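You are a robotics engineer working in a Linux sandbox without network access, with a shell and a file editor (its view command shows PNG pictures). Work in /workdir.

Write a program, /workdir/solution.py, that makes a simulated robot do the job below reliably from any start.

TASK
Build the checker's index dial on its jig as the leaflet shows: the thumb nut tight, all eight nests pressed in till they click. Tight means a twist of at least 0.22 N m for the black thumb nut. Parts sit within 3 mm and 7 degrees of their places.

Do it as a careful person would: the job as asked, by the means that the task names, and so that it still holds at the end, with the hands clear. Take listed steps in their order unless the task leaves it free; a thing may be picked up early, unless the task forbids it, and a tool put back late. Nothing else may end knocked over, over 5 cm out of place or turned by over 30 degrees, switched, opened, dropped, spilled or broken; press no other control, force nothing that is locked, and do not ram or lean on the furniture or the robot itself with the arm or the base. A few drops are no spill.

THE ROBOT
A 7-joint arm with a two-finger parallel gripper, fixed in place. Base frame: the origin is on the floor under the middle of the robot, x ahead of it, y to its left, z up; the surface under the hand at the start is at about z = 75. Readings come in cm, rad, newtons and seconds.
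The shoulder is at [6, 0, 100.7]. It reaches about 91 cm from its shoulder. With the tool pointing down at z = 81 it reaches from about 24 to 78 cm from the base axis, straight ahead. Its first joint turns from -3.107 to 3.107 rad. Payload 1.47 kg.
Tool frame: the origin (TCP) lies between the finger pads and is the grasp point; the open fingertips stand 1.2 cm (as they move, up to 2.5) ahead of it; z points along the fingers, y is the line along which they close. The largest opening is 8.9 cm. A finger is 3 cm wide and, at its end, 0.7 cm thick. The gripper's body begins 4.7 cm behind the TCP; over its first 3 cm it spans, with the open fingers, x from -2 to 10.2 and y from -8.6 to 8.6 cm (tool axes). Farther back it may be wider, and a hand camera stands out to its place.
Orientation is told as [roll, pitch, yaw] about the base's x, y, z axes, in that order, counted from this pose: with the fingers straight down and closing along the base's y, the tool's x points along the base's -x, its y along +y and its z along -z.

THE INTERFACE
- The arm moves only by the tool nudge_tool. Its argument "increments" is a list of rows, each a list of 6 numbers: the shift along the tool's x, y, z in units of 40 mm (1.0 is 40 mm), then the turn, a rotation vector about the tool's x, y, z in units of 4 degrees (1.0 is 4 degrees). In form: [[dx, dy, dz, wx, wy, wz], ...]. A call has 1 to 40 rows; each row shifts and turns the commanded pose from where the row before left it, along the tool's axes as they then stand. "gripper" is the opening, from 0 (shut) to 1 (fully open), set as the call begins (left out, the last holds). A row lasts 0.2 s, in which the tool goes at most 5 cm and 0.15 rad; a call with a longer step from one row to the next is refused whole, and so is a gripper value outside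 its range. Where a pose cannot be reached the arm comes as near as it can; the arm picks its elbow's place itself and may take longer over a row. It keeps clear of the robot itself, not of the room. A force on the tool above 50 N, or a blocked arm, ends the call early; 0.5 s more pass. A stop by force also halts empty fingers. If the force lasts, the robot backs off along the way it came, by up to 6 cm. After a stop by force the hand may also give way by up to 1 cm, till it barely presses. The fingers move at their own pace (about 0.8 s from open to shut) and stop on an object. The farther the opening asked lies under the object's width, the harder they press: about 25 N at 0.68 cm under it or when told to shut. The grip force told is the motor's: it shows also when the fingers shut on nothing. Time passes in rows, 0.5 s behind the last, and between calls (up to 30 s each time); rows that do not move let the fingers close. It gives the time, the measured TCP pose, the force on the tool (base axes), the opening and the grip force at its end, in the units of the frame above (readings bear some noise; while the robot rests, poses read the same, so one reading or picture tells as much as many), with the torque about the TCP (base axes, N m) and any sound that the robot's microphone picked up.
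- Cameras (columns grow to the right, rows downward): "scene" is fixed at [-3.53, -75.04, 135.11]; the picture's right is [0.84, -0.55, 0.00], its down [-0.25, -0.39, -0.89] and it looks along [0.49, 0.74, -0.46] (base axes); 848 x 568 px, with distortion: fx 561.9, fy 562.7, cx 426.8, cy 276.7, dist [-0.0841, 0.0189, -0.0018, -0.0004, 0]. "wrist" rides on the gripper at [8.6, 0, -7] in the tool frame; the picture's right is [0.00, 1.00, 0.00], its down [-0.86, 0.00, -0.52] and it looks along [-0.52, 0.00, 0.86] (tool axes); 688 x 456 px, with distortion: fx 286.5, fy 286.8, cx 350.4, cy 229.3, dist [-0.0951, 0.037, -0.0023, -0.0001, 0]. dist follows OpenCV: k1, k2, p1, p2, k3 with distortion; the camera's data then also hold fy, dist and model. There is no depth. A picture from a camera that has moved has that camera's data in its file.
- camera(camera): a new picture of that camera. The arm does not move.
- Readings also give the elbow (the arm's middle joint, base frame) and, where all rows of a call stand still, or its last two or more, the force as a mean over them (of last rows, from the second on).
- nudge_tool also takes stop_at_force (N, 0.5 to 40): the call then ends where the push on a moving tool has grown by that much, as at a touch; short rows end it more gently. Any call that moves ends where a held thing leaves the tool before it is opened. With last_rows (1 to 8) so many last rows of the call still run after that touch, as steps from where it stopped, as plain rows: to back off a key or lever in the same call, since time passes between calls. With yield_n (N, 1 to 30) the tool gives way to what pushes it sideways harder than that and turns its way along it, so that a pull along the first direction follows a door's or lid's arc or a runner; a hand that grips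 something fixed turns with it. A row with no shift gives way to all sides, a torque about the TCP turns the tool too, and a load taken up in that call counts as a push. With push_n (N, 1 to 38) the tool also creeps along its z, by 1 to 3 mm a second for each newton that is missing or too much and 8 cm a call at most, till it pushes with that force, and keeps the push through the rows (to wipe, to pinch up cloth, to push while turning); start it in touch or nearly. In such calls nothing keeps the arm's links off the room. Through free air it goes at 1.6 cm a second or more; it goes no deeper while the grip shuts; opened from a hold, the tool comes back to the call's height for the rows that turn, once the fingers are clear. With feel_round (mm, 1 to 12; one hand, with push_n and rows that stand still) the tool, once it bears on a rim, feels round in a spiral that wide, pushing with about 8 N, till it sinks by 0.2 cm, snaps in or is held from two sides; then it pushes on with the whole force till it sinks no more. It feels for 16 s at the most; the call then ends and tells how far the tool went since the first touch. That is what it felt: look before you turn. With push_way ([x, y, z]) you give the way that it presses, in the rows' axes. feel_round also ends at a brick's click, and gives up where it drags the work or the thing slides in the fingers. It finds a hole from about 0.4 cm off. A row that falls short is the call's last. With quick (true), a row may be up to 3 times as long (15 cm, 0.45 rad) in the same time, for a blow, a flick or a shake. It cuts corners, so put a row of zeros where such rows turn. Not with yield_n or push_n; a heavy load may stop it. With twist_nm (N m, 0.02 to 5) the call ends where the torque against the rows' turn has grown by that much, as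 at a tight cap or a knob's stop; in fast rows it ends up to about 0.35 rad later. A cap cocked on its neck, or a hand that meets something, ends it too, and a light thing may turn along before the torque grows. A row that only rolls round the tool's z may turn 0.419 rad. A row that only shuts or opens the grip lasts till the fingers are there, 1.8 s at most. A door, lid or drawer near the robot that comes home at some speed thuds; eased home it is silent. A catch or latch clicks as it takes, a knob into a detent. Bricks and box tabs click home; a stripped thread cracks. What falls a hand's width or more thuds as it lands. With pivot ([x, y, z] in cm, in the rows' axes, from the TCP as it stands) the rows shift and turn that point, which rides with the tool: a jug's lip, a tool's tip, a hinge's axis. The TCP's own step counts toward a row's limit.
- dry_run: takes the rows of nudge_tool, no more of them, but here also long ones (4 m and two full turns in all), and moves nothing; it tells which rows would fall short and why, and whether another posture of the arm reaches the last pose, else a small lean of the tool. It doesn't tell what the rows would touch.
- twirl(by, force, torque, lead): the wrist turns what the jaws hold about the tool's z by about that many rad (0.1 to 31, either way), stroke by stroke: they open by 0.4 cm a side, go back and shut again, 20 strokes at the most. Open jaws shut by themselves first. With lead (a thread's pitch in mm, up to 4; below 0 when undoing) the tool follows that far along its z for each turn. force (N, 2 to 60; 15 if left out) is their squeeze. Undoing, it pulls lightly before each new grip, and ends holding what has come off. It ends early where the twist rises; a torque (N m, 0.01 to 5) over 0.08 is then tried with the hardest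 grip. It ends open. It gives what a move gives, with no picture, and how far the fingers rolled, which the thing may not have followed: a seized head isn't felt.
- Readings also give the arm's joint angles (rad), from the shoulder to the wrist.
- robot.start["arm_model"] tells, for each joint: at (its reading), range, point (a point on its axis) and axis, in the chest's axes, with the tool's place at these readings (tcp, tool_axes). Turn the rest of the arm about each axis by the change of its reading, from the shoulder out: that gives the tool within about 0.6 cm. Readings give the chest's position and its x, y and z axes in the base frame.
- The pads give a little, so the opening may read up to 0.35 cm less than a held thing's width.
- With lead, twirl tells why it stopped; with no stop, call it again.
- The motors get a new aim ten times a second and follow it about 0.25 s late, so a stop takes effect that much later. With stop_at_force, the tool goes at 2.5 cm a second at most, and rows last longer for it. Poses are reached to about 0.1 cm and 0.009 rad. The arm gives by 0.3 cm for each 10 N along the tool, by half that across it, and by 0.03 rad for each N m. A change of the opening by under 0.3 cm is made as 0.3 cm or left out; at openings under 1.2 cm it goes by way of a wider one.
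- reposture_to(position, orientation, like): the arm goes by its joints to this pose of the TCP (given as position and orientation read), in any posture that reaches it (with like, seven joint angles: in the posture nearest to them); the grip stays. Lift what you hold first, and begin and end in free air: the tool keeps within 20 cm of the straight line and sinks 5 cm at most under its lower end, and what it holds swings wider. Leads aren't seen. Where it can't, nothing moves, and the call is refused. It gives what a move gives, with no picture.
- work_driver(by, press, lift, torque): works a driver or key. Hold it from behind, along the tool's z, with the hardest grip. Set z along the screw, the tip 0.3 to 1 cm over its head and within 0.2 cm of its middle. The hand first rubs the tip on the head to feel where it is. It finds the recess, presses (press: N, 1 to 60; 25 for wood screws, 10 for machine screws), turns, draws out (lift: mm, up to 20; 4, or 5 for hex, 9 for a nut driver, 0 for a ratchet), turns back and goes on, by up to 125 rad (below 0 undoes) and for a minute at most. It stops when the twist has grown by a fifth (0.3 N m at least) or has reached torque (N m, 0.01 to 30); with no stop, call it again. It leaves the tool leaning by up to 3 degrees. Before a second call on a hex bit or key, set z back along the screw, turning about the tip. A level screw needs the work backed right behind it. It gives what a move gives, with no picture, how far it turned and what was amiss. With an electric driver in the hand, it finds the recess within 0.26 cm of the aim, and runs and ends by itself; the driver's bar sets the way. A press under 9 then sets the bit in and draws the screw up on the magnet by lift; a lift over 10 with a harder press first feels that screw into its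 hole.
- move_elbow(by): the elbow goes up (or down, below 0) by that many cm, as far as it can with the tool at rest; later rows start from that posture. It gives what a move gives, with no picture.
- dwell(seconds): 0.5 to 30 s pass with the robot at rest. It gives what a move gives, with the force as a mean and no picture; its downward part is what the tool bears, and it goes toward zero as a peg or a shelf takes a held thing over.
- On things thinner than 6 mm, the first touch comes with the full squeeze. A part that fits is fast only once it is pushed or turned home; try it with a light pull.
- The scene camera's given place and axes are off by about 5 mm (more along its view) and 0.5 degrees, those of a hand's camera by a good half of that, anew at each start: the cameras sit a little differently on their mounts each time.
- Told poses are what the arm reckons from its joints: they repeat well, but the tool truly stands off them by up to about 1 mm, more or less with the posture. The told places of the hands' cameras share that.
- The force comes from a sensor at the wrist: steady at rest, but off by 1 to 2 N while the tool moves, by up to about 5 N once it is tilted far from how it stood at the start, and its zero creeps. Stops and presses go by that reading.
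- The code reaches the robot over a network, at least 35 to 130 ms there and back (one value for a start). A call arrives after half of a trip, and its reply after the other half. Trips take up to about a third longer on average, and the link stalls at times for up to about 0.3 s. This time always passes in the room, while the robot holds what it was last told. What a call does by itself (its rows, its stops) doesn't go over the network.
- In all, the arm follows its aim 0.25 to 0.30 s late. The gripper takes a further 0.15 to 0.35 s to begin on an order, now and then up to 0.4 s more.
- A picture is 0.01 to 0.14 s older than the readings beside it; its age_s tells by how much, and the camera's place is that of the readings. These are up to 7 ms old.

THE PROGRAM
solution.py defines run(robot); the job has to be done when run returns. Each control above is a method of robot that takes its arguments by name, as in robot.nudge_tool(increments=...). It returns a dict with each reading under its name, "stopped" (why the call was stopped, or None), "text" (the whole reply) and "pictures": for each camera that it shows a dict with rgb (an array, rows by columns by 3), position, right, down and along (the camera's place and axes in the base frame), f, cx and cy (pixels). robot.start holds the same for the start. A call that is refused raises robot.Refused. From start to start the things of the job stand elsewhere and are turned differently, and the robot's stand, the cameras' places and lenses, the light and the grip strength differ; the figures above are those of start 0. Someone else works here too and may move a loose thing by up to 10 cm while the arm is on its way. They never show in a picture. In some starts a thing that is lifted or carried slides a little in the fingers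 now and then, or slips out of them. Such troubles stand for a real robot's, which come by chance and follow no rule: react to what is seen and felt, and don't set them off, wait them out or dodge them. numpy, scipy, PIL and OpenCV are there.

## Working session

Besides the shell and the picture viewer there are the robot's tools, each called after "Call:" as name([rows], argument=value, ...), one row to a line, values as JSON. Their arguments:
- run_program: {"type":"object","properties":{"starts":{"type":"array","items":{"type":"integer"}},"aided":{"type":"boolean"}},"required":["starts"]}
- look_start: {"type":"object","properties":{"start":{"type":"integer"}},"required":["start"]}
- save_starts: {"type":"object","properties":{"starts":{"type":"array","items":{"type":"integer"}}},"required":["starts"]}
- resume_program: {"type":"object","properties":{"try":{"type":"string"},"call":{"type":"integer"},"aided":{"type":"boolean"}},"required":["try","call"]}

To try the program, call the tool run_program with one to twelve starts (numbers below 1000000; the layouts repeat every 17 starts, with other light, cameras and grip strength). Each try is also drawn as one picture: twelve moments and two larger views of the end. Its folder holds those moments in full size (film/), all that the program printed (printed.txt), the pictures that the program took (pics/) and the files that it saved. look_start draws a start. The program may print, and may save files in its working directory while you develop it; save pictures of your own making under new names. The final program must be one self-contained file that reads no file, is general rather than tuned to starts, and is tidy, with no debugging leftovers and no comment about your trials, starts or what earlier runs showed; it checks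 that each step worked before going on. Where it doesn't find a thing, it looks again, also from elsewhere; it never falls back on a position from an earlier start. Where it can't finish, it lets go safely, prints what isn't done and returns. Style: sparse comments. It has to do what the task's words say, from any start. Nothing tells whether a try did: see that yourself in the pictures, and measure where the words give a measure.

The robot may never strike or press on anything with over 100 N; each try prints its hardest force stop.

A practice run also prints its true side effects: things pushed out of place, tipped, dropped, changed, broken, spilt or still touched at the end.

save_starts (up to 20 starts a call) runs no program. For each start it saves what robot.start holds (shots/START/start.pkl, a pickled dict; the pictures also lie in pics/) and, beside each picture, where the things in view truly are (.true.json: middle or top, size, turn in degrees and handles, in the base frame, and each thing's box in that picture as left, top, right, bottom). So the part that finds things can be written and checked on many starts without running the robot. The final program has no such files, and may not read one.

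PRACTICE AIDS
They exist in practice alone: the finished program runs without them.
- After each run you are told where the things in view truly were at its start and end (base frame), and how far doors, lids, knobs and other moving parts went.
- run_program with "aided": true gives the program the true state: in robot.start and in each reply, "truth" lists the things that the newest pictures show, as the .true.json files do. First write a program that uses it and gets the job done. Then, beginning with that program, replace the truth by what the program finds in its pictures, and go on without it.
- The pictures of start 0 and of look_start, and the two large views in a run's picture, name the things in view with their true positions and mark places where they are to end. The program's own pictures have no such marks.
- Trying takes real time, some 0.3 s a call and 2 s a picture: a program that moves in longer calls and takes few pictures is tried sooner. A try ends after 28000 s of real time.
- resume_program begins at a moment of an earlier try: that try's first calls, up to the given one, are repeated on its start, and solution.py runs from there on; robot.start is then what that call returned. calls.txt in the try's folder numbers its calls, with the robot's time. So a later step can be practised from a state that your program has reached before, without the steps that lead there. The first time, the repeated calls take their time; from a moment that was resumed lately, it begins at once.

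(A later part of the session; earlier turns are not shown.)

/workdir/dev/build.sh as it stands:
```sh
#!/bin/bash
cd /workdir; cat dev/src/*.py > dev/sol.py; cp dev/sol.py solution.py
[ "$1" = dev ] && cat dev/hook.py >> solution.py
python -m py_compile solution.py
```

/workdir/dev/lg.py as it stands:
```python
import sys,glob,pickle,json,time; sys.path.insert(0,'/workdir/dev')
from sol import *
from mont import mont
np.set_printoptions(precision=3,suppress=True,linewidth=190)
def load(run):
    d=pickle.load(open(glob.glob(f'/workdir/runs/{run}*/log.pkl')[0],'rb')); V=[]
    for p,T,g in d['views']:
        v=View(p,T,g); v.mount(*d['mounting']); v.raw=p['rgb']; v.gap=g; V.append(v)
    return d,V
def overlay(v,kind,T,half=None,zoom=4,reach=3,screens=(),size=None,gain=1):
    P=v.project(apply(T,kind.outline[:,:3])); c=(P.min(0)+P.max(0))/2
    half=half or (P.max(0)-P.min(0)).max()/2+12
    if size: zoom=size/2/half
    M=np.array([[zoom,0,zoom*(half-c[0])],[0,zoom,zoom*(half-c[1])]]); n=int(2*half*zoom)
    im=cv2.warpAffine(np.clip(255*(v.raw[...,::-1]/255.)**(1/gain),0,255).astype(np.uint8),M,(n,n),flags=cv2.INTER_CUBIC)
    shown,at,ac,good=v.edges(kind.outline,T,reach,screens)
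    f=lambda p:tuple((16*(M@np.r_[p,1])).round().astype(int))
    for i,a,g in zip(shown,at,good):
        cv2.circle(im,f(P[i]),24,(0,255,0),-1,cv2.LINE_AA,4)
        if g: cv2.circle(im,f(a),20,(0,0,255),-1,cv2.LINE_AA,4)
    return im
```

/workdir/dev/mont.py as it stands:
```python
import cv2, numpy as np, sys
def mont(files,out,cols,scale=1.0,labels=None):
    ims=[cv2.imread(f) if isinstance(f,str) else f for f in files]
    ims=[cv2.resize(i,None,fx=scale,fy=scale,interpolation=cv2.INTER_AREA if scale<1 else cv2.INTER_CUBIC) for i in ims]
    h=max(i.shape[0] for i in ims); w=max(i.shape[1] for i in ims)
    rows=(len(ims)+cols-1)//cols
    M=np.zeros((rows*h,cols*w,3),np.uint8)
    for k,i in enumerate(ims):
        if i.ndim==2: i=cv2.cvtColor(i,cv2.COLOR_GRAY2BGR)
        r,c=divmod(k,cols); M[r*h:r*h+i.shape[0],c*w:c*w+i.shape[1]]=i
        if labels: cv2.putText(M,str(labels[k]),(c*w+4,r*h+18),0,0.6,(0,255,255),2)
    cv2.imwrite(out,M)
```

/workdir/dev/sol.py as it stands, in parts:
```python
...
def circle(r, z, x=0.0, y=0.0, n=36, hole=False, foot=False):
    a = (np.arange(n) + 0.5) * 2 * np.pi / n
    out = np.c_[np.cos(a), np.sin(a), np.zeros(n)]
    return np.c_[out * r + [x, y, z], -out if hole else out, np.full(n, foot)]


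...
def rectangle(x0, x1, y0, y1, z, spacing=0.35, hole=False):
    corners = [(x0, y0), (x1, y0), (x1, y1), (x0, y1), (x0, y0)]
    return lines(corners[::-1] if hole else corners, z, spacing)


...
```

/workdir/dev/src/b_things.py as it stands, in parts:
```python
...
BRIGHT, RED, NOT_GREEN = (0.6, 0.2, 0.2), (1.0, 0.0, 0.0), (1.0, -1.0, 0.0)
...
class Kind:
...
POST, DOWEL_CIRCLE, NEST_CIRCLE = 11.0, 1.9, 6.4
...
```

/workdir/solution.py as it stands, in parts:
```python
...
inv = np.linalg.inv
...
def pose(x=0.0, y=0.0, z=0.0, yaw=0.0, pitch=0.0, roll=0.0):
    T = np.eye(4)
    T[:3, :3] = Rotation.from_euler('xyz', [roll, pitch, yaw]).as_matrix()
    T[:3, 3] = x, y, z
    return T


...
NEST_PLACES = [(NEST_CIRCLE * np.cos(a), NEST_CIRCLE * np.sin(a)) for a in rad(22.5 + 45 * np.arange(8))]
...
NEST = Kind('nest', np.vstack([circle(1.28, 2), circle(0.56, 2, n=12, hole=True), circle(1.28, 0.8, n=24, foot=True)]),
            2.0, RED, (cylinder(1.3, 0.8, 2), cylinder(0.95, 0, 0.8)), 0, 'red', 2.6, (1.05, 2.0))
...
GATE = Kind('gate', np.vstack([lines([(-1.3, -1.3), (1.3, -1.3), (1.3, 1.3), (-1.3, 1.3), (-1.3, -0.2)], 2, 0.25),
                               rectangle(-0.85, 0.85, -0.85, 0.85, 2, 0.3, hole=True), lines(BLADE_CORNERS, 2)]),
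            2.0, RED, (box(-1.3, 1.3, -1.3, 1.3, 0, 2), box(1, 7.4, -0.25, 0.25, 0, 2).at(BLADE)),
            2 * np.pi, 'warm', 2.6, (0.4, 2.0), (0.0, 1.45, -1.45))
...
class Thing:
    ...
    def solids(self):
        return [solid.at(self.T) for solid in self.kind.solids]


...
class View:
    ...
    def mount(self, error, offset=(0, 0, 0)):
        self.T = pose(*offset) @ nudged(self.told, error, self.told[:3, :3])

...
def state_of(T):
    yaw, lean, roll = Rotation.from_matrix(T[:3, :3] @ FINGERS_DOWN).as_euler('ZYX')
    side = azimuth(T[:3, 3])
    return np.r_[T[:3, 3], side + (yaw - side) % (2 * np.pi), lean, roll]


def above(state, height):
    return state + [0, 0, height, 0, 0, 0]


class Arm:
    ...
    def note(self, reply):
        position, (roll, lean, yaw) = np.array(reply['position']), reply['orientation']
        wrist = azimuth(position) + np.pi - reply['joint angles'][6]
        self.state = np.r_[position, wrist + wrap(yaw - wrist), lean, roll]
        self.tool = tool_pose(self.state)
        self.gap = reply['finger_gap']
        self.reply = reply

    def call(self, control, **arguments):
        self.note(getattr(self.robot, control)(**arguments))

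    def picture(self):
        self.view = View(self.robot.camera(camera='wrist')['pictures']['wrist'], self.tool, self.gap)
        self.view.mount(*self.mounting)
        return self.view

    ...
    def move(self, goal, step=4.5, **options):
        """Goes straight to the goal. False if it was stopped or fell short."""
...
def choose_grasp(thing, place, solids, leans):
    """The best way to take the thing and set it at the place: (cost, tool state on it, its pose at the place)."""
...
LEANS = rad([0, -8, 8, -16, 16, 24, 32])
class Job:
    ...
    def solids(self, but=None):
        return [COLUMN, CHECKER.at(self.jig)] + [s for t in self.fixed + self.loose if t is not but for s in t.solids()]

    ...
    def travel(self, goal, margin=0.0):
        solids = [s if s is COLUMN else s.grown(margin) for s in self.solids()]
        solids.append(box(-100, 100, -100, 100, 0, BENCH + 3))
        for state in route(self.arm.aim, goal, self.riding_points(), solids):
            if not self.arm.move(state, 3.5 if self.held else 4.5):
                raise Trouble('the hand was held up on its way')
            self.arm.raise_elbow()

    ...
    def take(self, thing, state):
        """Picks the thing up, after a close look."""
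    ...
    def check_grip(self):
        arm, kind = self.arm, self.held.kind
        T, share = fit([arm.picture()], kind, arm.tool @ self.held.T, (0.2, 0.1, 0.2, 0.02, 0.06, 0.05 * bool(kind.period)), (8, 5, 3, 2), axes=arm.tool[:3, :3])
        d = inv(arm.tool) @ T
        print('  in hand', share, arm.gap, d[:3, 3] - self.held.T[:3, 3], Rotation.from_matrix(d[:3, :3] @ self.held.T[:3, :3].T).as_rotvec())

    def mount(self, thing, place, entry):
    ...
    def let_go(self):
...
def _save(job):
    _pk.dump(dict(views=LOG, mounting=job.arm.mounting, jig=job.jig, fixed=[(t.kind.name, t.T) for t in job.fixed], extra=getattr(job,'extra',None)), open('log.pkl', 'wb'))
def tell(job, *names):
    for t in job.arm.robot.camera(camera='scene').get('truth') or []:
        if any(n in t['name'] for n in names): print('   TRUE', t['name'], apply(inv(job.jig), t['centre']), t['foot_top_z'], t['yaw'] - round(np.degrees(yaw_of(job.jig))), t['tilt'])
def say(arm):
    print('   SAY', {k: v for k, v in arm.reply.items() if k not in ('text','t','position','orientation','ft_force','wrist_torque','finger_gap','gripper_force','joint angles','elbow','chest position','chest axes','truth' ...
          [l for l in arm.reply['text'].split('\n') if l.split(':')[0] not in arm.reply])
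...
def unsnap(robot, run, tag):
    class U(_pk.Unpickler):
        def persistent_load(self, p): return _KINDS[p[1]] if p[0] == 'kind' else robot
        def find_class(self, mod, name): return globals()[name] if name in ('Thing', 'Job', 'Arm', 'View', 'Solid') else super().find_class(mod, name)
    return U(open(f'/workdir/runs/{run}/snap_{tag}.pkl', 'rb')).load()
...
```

Call:
run_program(starts=[9], aided=true)

```text
start 9: the program ran to its end; ended at 311 s after 178 calls; force stops 0; side effects: id knob is still touched; picture: runs/012_start9/film.png
truly, at the start (base frame, cm): bronze thrust ring middle [52.9, -3.5, 75.5], turned -93.0 degrees; dial hub middle [29.3, 34.9, 76.2], turned -23.0 degrees; index dial middle [37.8, 17.0, 76.1], turned -79.0 degrees; steel clamp ring middle [45.2, 33.5, 75.5], turned 3.0 degrees; steel dowel middle [52.4, -21.0, 77.4], turned -85.0 degrees; steel dowel middle [52.7, -25.4, 77.4], turned -85.0 degrees; yellow reject gate middle [51.7, -40.3, 76.0], turned 29.0 degrees; red nest middle [33.4, -24.8, 76.3], turned -86.0 degrees; red nest middle [33.8, -30.0, 76.3], turned -86.0 degrees; red nest middle [34.2, -35.2, 76.3], turned -86.0 degrees; red nest middle [34.6, -40.4, 76.3], turned -86.0 degrees; red nest middle [38.8, -24.4, 76.3], turned -86.0 degrees; red nest middle [39.2, -29.6, 76.3], turned -86.0 degrees; red nest middle [39.6, -34.8, 76.3], turned -86.0 degrees; red nest middle [40.0, -40.0, 76.3], turned -86.0 degrees; black thumb nut middle [52.8, 15.0, 76.1], turned 75.0 degrees
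truly, at the end (base frame, cm): index dial middle [44.9, -1.0, 81.5], turned -90.0 degrees; steel clamp ring middle [44.7, -1.0, 83.1], turned 3.0 degrees; yellow reject gate middle [51.7, -40.3, 76.0], turned 29.0 degrees; red nest middle [33.4, -24.8, 76.3], turned -86.0 degrees; red nest middle [33.8, -30.0, 76.3], turned -86.0 degrees; red nest middle [34.2, -35.2, 76.3], turned -86.0 degrees; red nest middle [34.6, -40.4, 76.3], turned -86.0 degrees; red nest middle [38.8, -24.4, 76.3], turned -86.0 degrees; red nest middle [39.2, -29.6, 76.3], turned -86.0 degrees; red nest middle [39.6, -34.8, 76.3], turned -86.0 degrees; red nest middle [40.0, -40.0, 76.3], turned -86.0 degrees; black thumb nut middle [44.8, -1.0, 85.5], turned 31.0 degrees; leaflet middle [67.3, 3.3, 88.3], turned -89.0 degrees; dowel holder middle [52.6, -23.2, 75.9], turned -85.0 degrees; nest tray middle [36.7, -32.4, 75.7], turned -86.0 degrees; optical thread checker cord middle [75.9, -16.8, 76.0]
6666666666666 [-0.259 -0.012  5.449] [-0.304 -0.008  5.456]
  in hand 1.0 0.81 [-0.201 -0.001  0.203] [0.016 0.022 0.   ]
  down False [ 0.051  0.127 -0.02  -0.002  0.001  0.002] [-0.1, 0.3, 0.4] [-0.1, 0.0, 0.01]
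  in hand 0.6666666666666666 0.81 [-0.03   0.061 -0.445] [ 0.007 -0.158 -0.   ]
   TRUE steel dowel [ 1.764 -0.014  4.9  ] [78.0, 81.8] 60.0 0
close dial 0.9688888888888889 [37.84  17.025 75.   ] [-0.068  0.055  0.   ] 0.08473246934114707
  at [-0.05   0.065  0.033 -0.002  0.     0.   ] [-0.6, 1.0, 0.4]
  gap 5.51 24.9 [-0.8, -0.3, 2.5] [-0.05   0.055  0.033 -0.002  0.002  0.   ]
  gripped 0.7860696517412935 [-0.07   0.039  3.27 ] [-0.044  0.039  3.27 ]
  in hand 0.9405940594059405 5.51 [ 0.002 -0.022  0.075] [ 0.003 -0.002 -0.001]
  down False [ 0.02   0.009 -0.01  -0.002 -0.002  0.   ] [0.2, 0.5, -2.6] [-0.07, 0.02, 0.02]
  in hand 0.8706467661691543 5.51 [0.008 0.012 0.031] [ 0.003 -0.001 -0.   ]
   TRUE index dial [-0.037  0.08   6.5  ] [80.4, 82.6] 0.0 0
close clamp ring 0.9736842105263158 [45.243 33.477 75.   ] [-0.05   0.078  0.   ] 4.0549137366836625e-18
  at [-0.043  0.013 -0.039 -0.     0.002  0.   ] [0.0, 0.2, 0.0]
  gap 4.61 27.6 [0.0, 0.3, 0.1] [-0.043  0.003 -0.039 -0.     0.002  0.   ]
  gripped 0.7564102564102564 [-0.008  0.043  2.52 ] [-0.045  0.046  2.52 ]
  in hand 0.8571428571428571 4.61 [-0.023  0.039  0.024] [ 0.018 -0.015 -0.   ]
  down False [ 0.08  -0.034  0.73   0.002 -0.002 -0.002] [-0.3, 0.2, -0.8] [-0.02, 0.0, 0.01]
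  felt [-0.09   0.036 -0.17   0.002 -0.005  0.003] [3.0, -3.7, 11.4] [-0.04, 0.06, 0.04] 17.5
   SAY {'mean force': [0.32, 0.27, 6.56], 'the tool went since the first touch': [-0.15, 0.07, -0.18]} []
  in hand 0.7948717948717948 4.61 [-0.057  0.052 -0.074] [ 0.003 -0.006  0.   ]
   TRUE steel clamp ring [-0.036 -0.12   8.1  ] [82.6, 83.6] 93.0 0
SNAP clamp 290.2
close thumb nut 0.8695652173913043 [52.82  14.988 75.   ] [-0.006  0.062  0.   ] 4.0549137366836625e-18
  at [ 0.08   0.022  0.053 -0.002 -0.004  0.004] [-0.2, 0.1, 0.2]
  gap 4.21 27.0 [-0.2, 0.3, -0.2] [ 0.08   0.022  0.063 -0.002  0.    -0.005]
  gripped 0.6376811594202898 [ 0.071 -0.027  2.97 ] [0.059 0.041 2.97 ]
  in hand 0.6666666666666666 4.21 [0.045 0.05  0.056] [ 0.003  0.003 -0.   ]
  down False [-0.012 -0.06   0.05   0.001  0.     0.   ] [-0.1, -0.1, -0.1] [-0.04, 0.01, 0.02]
  in hand 0.6956521739130435 4.21 [-0.064  0.058  0.042] [ 0.003 -0.007 -0.   ]
   TRUE black thumb nut [-0.036 -0.02  10.5  ] [84.4, 86.6] 121.0 0
SNAP nut 310.4
```

```bash
cd /workdir; grep -v "SAY\|in hand\|  at \|  gap" runs/012_start9/printed.txt | head -40; tail -4 runs/012_start9/calls.txt | cut -c1-200
```

```text
SNAP test 0.0
furniture 0.8799318075180054 0.8164921998977661 [-4.  12.6] [28.2 13.4]
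calibrated (array([ 0.001,  0.073,  0.291, -0.001, -0.001,  0.001]), array([0.   , 0.031, 0.   ])) [44.82  -1.036] -1.5736774302152614 0.8560606060606061
furniture 0.8735170960426331 0.7993426322937012 [-3.8 13. ] [28.2 13.2]
survey 94 [-35.046   7.6     1.   ] [ 49.62   39.83  102.08    5.168   0.      0.   ]
survey 21 [39.1 18.1  1. ] [ 53.57  -51.09   97.98    2.527   0.26    0.004]
survey 3 [23.5 22.   1. ] None
survey 1 [-20.  10.   1.] None
close thrust ring 0.8125 [52.888 -3.541 75.   ] [0.027 0.074 0.   ] 4.0549137366836625e-18
  gripped 0.6753246753246753 [-0.037  0.031  2.53 ] [-0.002  0.01   2.53 ]
  down True [ 0.032 -0.002  0.53   0.002  0.002 -0.002] [-0.2, 0.2, -1.8] [-0.03, -0.02, 0.01]
   TRUE bronze thrust ring [-0.036 -0.02   2.5  ] [77.0, 78.0] 29.0 0
close hub 0.8 [29.337 34.891 75.   ] [-0.1    0.068  0.   ] -0.2500457556403764
  gripped 0.7075471698113207 [0.042 0.065 2.92 ] [0.005 0.056 2.92 ]
  down False [-0.014  0.037 -0.02  -0.    -0.002 -0.   ] [-0.5, 0.6, 0.6] [-0.06, -0.04, 0.01]
   TRUE dial hub [-0.036 -0.02   4.2  ] [78.0, 80.4] 0.0 0
close dowel 0.875 [ 52.403 -20.992  75.5  ] [0.179 0.078 0.   ] 1.11040115145246e-16
  gripped 0.6666666666666666 [ 0.34  -0.019  5.441] [ 0.328 -0.042  5.439]
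  down False [ 0.007 -0.027  0.01   0.003  0.     0.   ] [-0.2, 0.6, 0.6] [0.1, 0.0, 0.01]
   TRUE steel dowel [-1.936 -0.025  4.9  ] [78.0, 81.8] 0.0 0
   TRUE steel dowel [24.341  7.951  2.4  ] [75.5, 79.3] 5.0 0
close dowel 0.6666666666666666 [ 52.73  -25.384  75.5  ] [0.15  0.071 0.   ] 1.11040115145246e-16
  gripped 0.6666666666666666 [-0.259 -0.012  5.449] [-0.304 -0.008  5.456]
  down False [ 0.051  0.127 -0.02  -0.002  0.001  0.002] [-0.1, 0.3, 0.4] [-0.1, 0.0, 0.01]
   TRUE steel dowel [ 1.764 -0.014  4.9  ] [78.0, 81.8] 60.0 0
close dial 0.9688888888888889 [37.84  17.025 75.   ] [-0.068  0.055  0.   ] 0.08473246934114707
  gripped 0.7860696517412935 [-0.07   0.039  3.27 ] [-0.044  0.039  3.27 ]
  down False [ 0.02   0.009 -0.01  -0.002 -0.002  0.   ] [0.2, 0.5, -2.6] [-0.07, 0.02, 0.02]
   TRUE index dial [-0.037  0.08   6.5  ] [80.4, 82.6] 0.0 0
close clamp ring 0.9736842105263158 [45.243 33.477 75.   ] [-0.05   0.078  0.   ] 4.0549137366836625e-18
  gripped 0.7564102564102564 [-0.008  0.043  2.52 ] [-0.045  0.046  2.52 ]
  down False [ 0.08  -0.034  0.73   0.002 -0.002 -0.002] [-0.3, 0.2, -0.8] [-0.02, 0.0, 0.01]
  felt [-0.09   0.036 -0.17   0.002 -0.005  0.003] [3.0, -3.7, 11.4] [-0.04, 0.06, 0.04] 17.5
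   TRUE steel clamp ring [-0.036 -0.12   8.1  ] [82.6, 83.6] 93.0 0
SNAP clamp 290.2
close thumb nut 0.8695652173913043 [52.82  14.988 75.   ] [-0.006  0.062  0.   ] 4.0549137366836625e-18
  gripped 0.6376811594202898 [ 0.071 -0.027  2.97 ] [0.059 0.041 2.97 ]
  down False [-0.012 -0.06   0.05   0.001  0.     0.   ] [-0.1, -0.1, -0.1] [-0.04, 0.01, 0.02]
   TRUE black thumb nut [-0.036 -0.02  10.5  ] [84.4, 86.6] 121.0 0
SNAP nut 310.4
175 307.3 s nudge_tool
176 310.4 s nudge_tool
177 310.4 s camera
178 310.5 s camera
```

```bash
cd /workdir && dev/build.sh dev; cat >> solution.py <<'E'
def run(robot):
    job=unsnap(robot,'012_start9','nut'); arm=job.arm
    try:
        s0=arm.state.copy()
        for i in range(5):
            t=arm.reply['t']
            arm.call('twirl',by=12,force=15,torque=0.3,lead=1.5); print(arm.state-s0,arm.gap,arm.reply['ft_force'],arm.reply['wrist_torque'],arm.reply['joint angles'],arm.reply['t']-t); say(arm); tell(job,'nut'); arm.picture()
    finally: _save(job)
E
```

```text
(no output)
```

Call:
resume_program(try="runs/012_start9", call=178, aided=true)

```text
start 9: the program ran to its end; ended at 474 s after 15 calls; force stops 0; side effects: none; picture: runs/013_start9/film.png
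truly, at the start (base frame, cm): bronze thrust ring middle [52.9, -3.5, 75.5], turned -93.0 degrees; dial hub middle [29.3, 34.9, 76.2], turned -23.0 degrees; index dial middle [37.8, 17.0, 76.1], turned -79.0 degrees; steel clamp ring middle [45.2, 33.5, 75.5], turned 3.0 degrees; steel dowel middle [52.4, -21.0, 77.4], turned -85.0 degrees; steel dowel middle [52.7, -25.4, 77.4], turned -85.0 degrees; yellow reject gate middle [51.7, -40.3, 76.0], turned 29.0 degrees; red nest middle [33.4, -24.8, 76.3], turned -86.0 degrees; red nest middle [33.8, -30.0, 76.3], turned -86.0 degrees; red nest middle [34.2, -35.2, 76.3], turned -86.0 degrees; red nest middle [34.6, -40.4, 76.3], turned -86.0 degrees; red nest middle [38.8, -24.4, 76.3], turned -86.0 degrees; red nest middle [39.2, -29.6, 76.3], turned -86.0 degrees; red nest middle [39.6, -34.8, 76.3], turned -86.0 degrees; red nest middle [40.0, -40.0, 76.3], turned -86.0 degrees; black thumb nut middle [52.8, 15.0, 76.1], turned 75.0 degrees
truly, at the end (base frame, cm): index dial middle [44.9, -1.0, 81.5], turned -90.0 degrees; steel clamp ring middle [44.7, -1.0, 83.1], turned 4.0 degrees; steel dowel middle [44.8, -2.8, 79.9], turned -30.0 degrees; yellow reject gate middle [51.7, -40.3, 76.0], turned 29.0 degrees; red nest middle [33.4, -24.8, 76.3], turned -86.0 degrees; red nest middle [33.8, -30.0, 76.3], turned -86.0 degrees; red nest middle [34.2, -35.2, 76.3], turned -86.0 degrees; red nest middle [34.6, -40.4, 76.3], turned -86.0 degrees; red nest middle [38.8, -24.4, 76.3], turned -86.0 degrees; red nest middle [39.2, -29.6, 76.3], turned -86.0 degrees; red nest middle [39.6, -34.8, 76.3], turned -86.0 degrees; red nest middle [40.0, -40.0, 76.3], turned -86.0 degrees; black thumb nut middle [44.8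, -1.0, 84.7], turned -40.0 degrees; leaflet middle [67.3, 3.3, 88.3], turned -89.0 degrees; dowel holder middle [52.6, -23.2, 75.9], turned -85.0 degrees; nest tray middle [36.7, -32.4, 75.7], turned -86.0 degrees
[-0.03   0.12  -0.32  -2.577 -0.012  0.005] 6.15 [-0.3, 0.2, 0.3] [-0.03, -0.04, 0.0] [0.079, -0.119, -0.106, 2.471, -0.01, 0.799, 0.468] 43.400000000000034
   SAY {'mean force': [-0.13, 0.15, 0.16], 'fingers rolled': 12.008, 'strokes': 5} []
   TRUE black thumb nut [-0.036 -0.02  10.2  ] [84.1, 86.3] 152.0 0
[ 0.01   0.09  -0.66  -2.007 -0.017 -0.009] 6.15 [-0.2, 0.1, 0.0] [0.0, -0.03, 0.01] [0.033, -0.105, -0.065, 2.466, 0.007, 0.799, -0.12] 53.099999999999966
   SAY {'mean force': [-0.18, 0.05, -0.13], 'fingers rolled': 12.008, 'strokes': 6} []
   TRUE black thumb nut [-0.036 -0.02   9.9  ] [83.8, 86.0] 185.0 0
[-0.02   0.08  -0.88  -3.317 -0.018  0.005] 6.23 [-0.1, 0.3, 0.5] [-0.03, 0.0, 0.01] [-0.061, -0.11, 0.026, 2.482, 0.028, 0.777, 1.173] 40.80000000000001
   SAY {'stopped': 'the twist at the wrist rose to the torque asked for', 'mean force': [0.1, 0.35, 0.33], 'fingers rolled': 8.221, 'strokes': 5} []
   TRUE black thumb nut [-0.036 -0.02   9.7  ] [83.6, 85.8] 55.0 0
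[-0.03   0.08  -0.87  -3.476 -0.017  0.005] 6.15 [-0.3, 0.3, 0.3] [-0.05, -0.04, 0.02] [-0.072, -0.112, 0.037, 2.484, 0.03, 0.773, 1.33] 13.400000000000034
   SAY {'stopped': 'the twist at the wrist rose to the torque asked for', 'mean force': [-0.23, 0.39, 0.28], 'fingers rolled': 0.017, 'strokes': 2} []
   TRUE black thumb nut [-0.036 -0.02   9.7  ] [83.6, 85.8] 53.0 0
[-0.04   0.12  -0.87  -3.528 -0.018  0.007] 6.03 [-0.5, 0.1, 0.2] [-0.01, -0.06, 0.02] [-0.073, -0.112, 0.04, 2.484, 0.031, 0.773, 1.382] 12.799999999999955
   SAY {'stopped': 'the twist at the wrist rose to the torque asked for', 'mean force': [-0.48, 0.21, 0.2], 'fingers rolled': 0.017, 'strokes': 2} []
   TRUE black thumb nut [-0.036 -0.02   9.7  ] [83.6, 85.8] 50.0 0
```

```bash
cd /workdir
tail -4 runs/013_start9/calls.txt; dev/build.sh dev; cat >> solution.py <<'E'
def run(robot):
    job=unsnap(robot,'012_start9','nut'); arm=job.arm
    arm.note(robot.start); arm.aim=arm.state.copy(); job.place=job.jig@pose(0,0,8.6); job.let_go()
    one=lambda k:[t for t in job.loose if t.kind is k][0]
    try:
        for n,p in enumerate(NEST_PLACES[:3]):
            thing=one(NEST)
            cost, state, place = choose_grasp(thing, job.jig@pose(*p,5.4), job.solids(but=thing), LEANS)
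            job.take(thing,state); job.place=place
            goal = state_of(place @ inv(job.held.T))
            job.travel(above(goal, 7.6)); job.check_grip()
            arm.move(above(goal, 1.2), 2)
            if n==0:
                for i in range(16):
                    arm.move(above(arm.aim,-.12),.06); print((arm.state-goal)[:3],(arm.aim-goal)[2].round(2),arm.reply['ft_force'],arm.reply.get('sound'))
                    if arm.reply['ft_force'][2]>35: break
                say(arm)
            if n==1:
                arm.move(above(goal,-1),.1,stop_at_force=25); print(arm.state-goal,arm.reply['ft_force']); say(arm)
            if n==2:
                arm.call('nudge_tool', increments=[[0] * 6] * 3, push_n=25, feel_round=4); arm.aim=arm.state.copy(); print(arm.state-goal,arm.reply['ft_force']); say(arm)
            job.check_grip(); job.let_go()
        tell(job,'nest')
        job.mount(one(GATE),job.jig@pose(11,0,7.8),2.2); job.let_go(); tell(job,'gate')
    finally: _save(job)
E
```

```text
190 461.2 s camera
191 473.9 s twirl
192 474.0 s camera
193 474.1 s camera
```

Call:
resume_program(try="runs/013_start9", call=191, aided=true)

```text
start 9: the program ran to its end; ended at 610 s after 98 calls; force stops 0; side effects: none; picture: runs/014_start9/film.png
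truly, at the start (base frame, cm): bronze thrust ring middle [52.9, -3.5, 75.5], turned -93.0 degrees; dial hub middle [29.3, 34.9, 76.2], turned -23.0 degrees; index dial middle [37.8, 17.0, 76.1], turned -79.0 degrees; steel clamp ring middle [45.2, 33.5, 75.5], turned 3.0 degrees; steel dowel middle [52.4, -21.0, 77.4], turned -85.0 degrees; steel dowel middle [52.7, -25.4, 77.4], turned -85.0 degrees; yellow reject gate middle [51.7, -40.3, 76.0], turned 29.0 degrees; red nest middle [33.4, -24.8, 76.3], turned -86.0 degrees; red nest middle [33.8, -30.0, 76.3], turned -86.0 degrees; red nest middle [34.2, -35.2, 76.3], turned -86.0 degrees; red nest middle [34.6, -40.4, 76.3], turned -86.0 degrees; red nest middle [38.8, -24.4, 76.3], turned -86.0 degrees; red nest middle [39.2, -29.6, 76.3], turned -86.0 degrees; red nest middle [39.6, -34.8, 76.3], turned -86.0 degrees; red nest middle [40.0, -40.0, 76.3], turned -86.0 degrees; black thumb nut middle [52.8, 15.0, 76.1], turned 75.0 degrees
truly, at the end (base frame, cm): index dial middle [44.9, -1.0, 81.5], turned -90.0 degrees; steel clamp ring middle [44.7, -1.0, 83.1], turned 3.0 degrees; yellow reject gate middle [43.7, -9.2, 83.7], turned -90.0 degrees; red nest middle [50.8, -3.4, 81.4], turned -55.0 degrees; red nest middle [34.2, -35.2, 76.3], turned -86.0 degrees; red nest middle [34.6, -40.4, 76.3], turned -86.0 degrees; red nest middle [47.3, -6.9, 81.4], turned -71.0 degrees; red nest middle [39.2, -29.6, 76.3], turned -86.0 degrees; red nest middle [39.6, -34.8, 76.3], turned -86.0 degrees; red nest middle [40.0, -40.0, 76.3], turned -86.0 degrees; black thumb nut middle [44.8, -1.0, 84.7], turned -40.0 degrees; dowel holder middle [52.6, -23.2, 75.9], turned -85.0 degrees; leaflet middle [67.3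, 3.3, 88.3], turned -89.0 degrees; nest tray middle [36.7, -32.4, 75.7], turned -86.0 degrees; optical thread checker cord middle [75.9, -16.8, 76.0]
0.036 -0.145  0.002  0.     0.003] [-0.3, 0.1, 0.5]
  gap 2.61 27.3 [-0.5, 0.1, 0.8] [-0.048 -0.046 -0.145 -0.006  0.     0.004]
  gripped 0.7884615384615384 [-0.032 -0.071  3.43 ] [-0.023  0.018  3.43 ]
  in hand 0.6862745098039216 2.61 [-0.057  0.055  0.058] [-0.017  0.018  0.   ]
[ 0.099  0.029 -0.11   0.003  0.002 -0.   ] [-6.9, 3.0, 17.5]
   SAY {'heard': 'snap'} []
  in hand 0.8269230769230769 2.61 [-0.099  0.021 -0.049] [0.    0.009 0.   ]
close nest 0.9230769230769231 [ 33.744 -30.047  75.3  ] [-0.016 -0.016  0.   ] 4.0549137366836625e-18
  at [ 0.016  0.007  0.025 -0.003 -0.004  0.002] [-0.2, -0.1, 0.3]
  gap 2.61 27.2 [-0.1, -0.1, 0.5] [ 0.026  0.007  0.005 -0.001  0.005  0.   ]
  gripped 0.76 [-0.044  0.007  3.58 ] [-0.013  0.033  3.58 ]
  in hand 0.76 2.61 [-0.12   0.039  0.111] [-0.005  0.025 -0.   ]
[-0.025  0.084 -0.07   0.007  0.032  0.017] [-0.2, 0.0, 1.8]
   SAY {'stopped': 'stopped in row 3: it sank and bears again, or is held from two sides; the commanded pose is now the measured one', 'mean force': [-1.49, -0.06, 7.45], 'the tool went since the first touch': [-0.08, 0.06, -0.17], 'heard': 'snap', 'stopped in row 3': 'it sank and bears again, or is held from two sides; the commanded pose is now the measured one'} []
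  in hand 0.8823529411764706 2.61 [-0.097  0.013  0.003] [ 0.015 -0.005  0.   ]
   TRUE red nest [2.346 5.987 6.4  ] [80.4, 82.4] 35.0 0
   TRUE red nest [-2.554  5.973  6.4  ] [80.4, 82.4] 5.0 0
   TRUE red nest [ 34.194 -10.521   1.3  ] [75.3, 77.3] 4.0 0
   TRUE red nest [ 39.393 -10.106   1.3  ] [75.3, 77.3] 4.0 0
   TRUE red nest [5.857 2.497 6.4  ] [80.4, 82.4] 19.0 0
   TRUE red nest [28.58  -5.537  1.3  ] [75.3, 77.3] 4.0 0
   TRUE red nest [33.779 -5.122  1.3  ] [75.3, 77.3] 4.0 0
   TRUE red nest [38.977 -4.707  1.3  ] [75.3, 77.3] 4.0 0
   TRUE nest tray [31.387 -8.029  0.7  ] [75.0, 76.4] 4.0 0
close gate 0.8723404255319149 [ 53.628 -38.02   75.   ] [0.051 0.075 0.   ] -0.16048574379556185
  at [ 0.01  -0.011 -0.07  -0.002 -0.003  0.004] [-0.3, 0.4, 0.5]
  gap 2.61 27.7 [-0.2, 0.4, 0.3] [ 0.03  -0.001 -0.06  -0.002 -0.003  0.004]
  gripped 0.8648648648648649 [0.113 0.004 3.065] [0.061 0.025 3.073]
  in hand 0.9324324324324325 2.61 [ 0.071  0.014 -0.033] [-0.011  0.019  0.01 ]
  down False [ 0.012 -0.071 -0.01   0.002 -0.     0.001] [-0.4, 0.3, 0.9] [-0.03, -0.04, 0.01]
  in hand 0.8641975308641975 2.61 [ 0.244 -0.019 -0.192] [0.04  0.041 0.029]
   TRUE yellow reject gate [ 8.167 -1.096  8.7  ] [82.5, 85.0] 0.0 3
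```

```bash
cd /workdir; head -30 runs/014_start9/printed.txt
```

```text
close nest 0.8846153846153846 [ 38.79  -24.409  75.3  ] [0.014 0.045 0.   ] 4.0549137366836625e-18
  at [ 0.01  -0.011  0.055  0.001 -0.003  0.002] [-0.3, -0.1, 0.6]
  gap 2.61 27.8 [-0.6, 0.2, 0.7] [-0.02   0.019  0.025  0.001 -0.003  0.002]
  gripped 0.7884615384615384 [ 0.03  -0.027  3.6  ] [0.032 0.039 3.6  ]
  in hand 0.74 2.61 [-0.043  0.021  0.008] [0.005 0.023 0.   ]
[-0.033 -0.016  1.09 ] 1.09 [0.0, -0.3, 0.3] None
[-0.043  0.014  0.99 ] 0.98 [0.1, 0.1, 0.3] None
[-0.043 -0.006  0.77 ] 0.82 [0.1, -0.2, 0.1] None
[-0.033  0.004  0.65 ] 0.68 [0.1, 0.2, 0.0] None
[-0.003 -0.016  0.61 ] 0.58 [0.8, 0.1, 0.9] None
[ 0.017 -0.006  0.58 ] 0.51 [0.6, 0.4, 2.2] None
[ 0.037 -0.016  0.56 ] 0.46 [0.6, 1.8, 4.3] None
[ 0.047 -0.016  0.56 ] 0.43 [-0.7, 2.5, 6.7] None
[0.027 0.044 0.15 ] 0.24 [3.3, 2.1, 1.8] None
[0.037 0.024 0.1  ] 0.11 [1.2, 2.0, 3.5] None
[ 0.057 -0.016  0.08 ] 0.03 [0.3, 2.1, 5.6] None
[ 0.067 -0.016  0.08 ] -0.02 [-0.7, 2.3, 7.6] None
[ 0.067 -0.016  0.07 ] -0.06 [0.0, 1.6, 8.9] None
[ 0.077 -0.026  0.07 ] -0.08 [-1.5, 1.8, 13.0] None
[ 0.097 -0.026  0.06 ] -0.1 [-2.7, 2.2, 15.1] None
[ 0.107 -0.016  0.04 ] -0.11 [-2.7, 2.2, 16.8] None
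   SAY {'heard': 'snap'} []
  in hand 0.8269230769230769 2.61 [-0.093  0.009  0.074] [0.013 0.027 0.   ]
close nest 0.8867924528301887 [ 33.378 -24.814  75.3  ] [-0.006  0.024  0.   ] 4.0549137366836625e-18
  at [-0.048 -0.036 -0.145  0.002  0.     0.003] [-0.3, 0.1, 0.5]
  gap 2.61 27.3 [-0.5, 0.1, 0.8] [-0.048 -0.046 -0.145 -0.006  0.     0.004]
  gripped 0.7884615384615384 [-0.032 -0.071  3.43 ] [-0.023  0.018  3.43 ]
  in hand 0.6862745098039216 2.61 [-0.057  0.055  0.058] [-0.017  0.018  0.   ]
[ 0.099  0.029 -0.11   0.003  0.002 -0.   ] [-6.9, 3.0, 17.5]
   SAY {'heard': 'snap'} []
```

```bash
cd /workdir
python - <<'E'
import sys; sys.path.insert(0,'dev')
from lg import *
d,V=load('012_start9'); d2,V2=load('014_start9')
K=Kind('post',np.vstack([circle(1.2,7.8,POST,n=24),rectangle(POST-.5,POST+.5,-.5,.5,10,.2)]),0,RED)
S=Kind('sp',circle(.42,9.5,n=16),0,RED)
ims=[overlay(v,K,d['jig'],size=400) for v in V[6:9]]+[overlay(v,S,d['jig'],size=400,half=35) for v in V[7:9]]
g=lambda im:np.clip(255*(im/255.)**(1/1.3),0,255).astype(np.uint8)
print(len(V2))
ims+=[cv2.resize(g(V2[n].raw[170:330,270:430,::-1]),(400,400),interpolation=cv2.INTER_CUBIC) for n in (1,2,3,4)]+[cv2.resize(g(V2[n].raw[60:400,180:520,::-1]),(400,400),interpolation=cv2.INTER_CUBIC) for n in (5,16,17,18,19,20)]
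mont(ims,'dev/m1.png',5,.9)
E
```

```text
21
```

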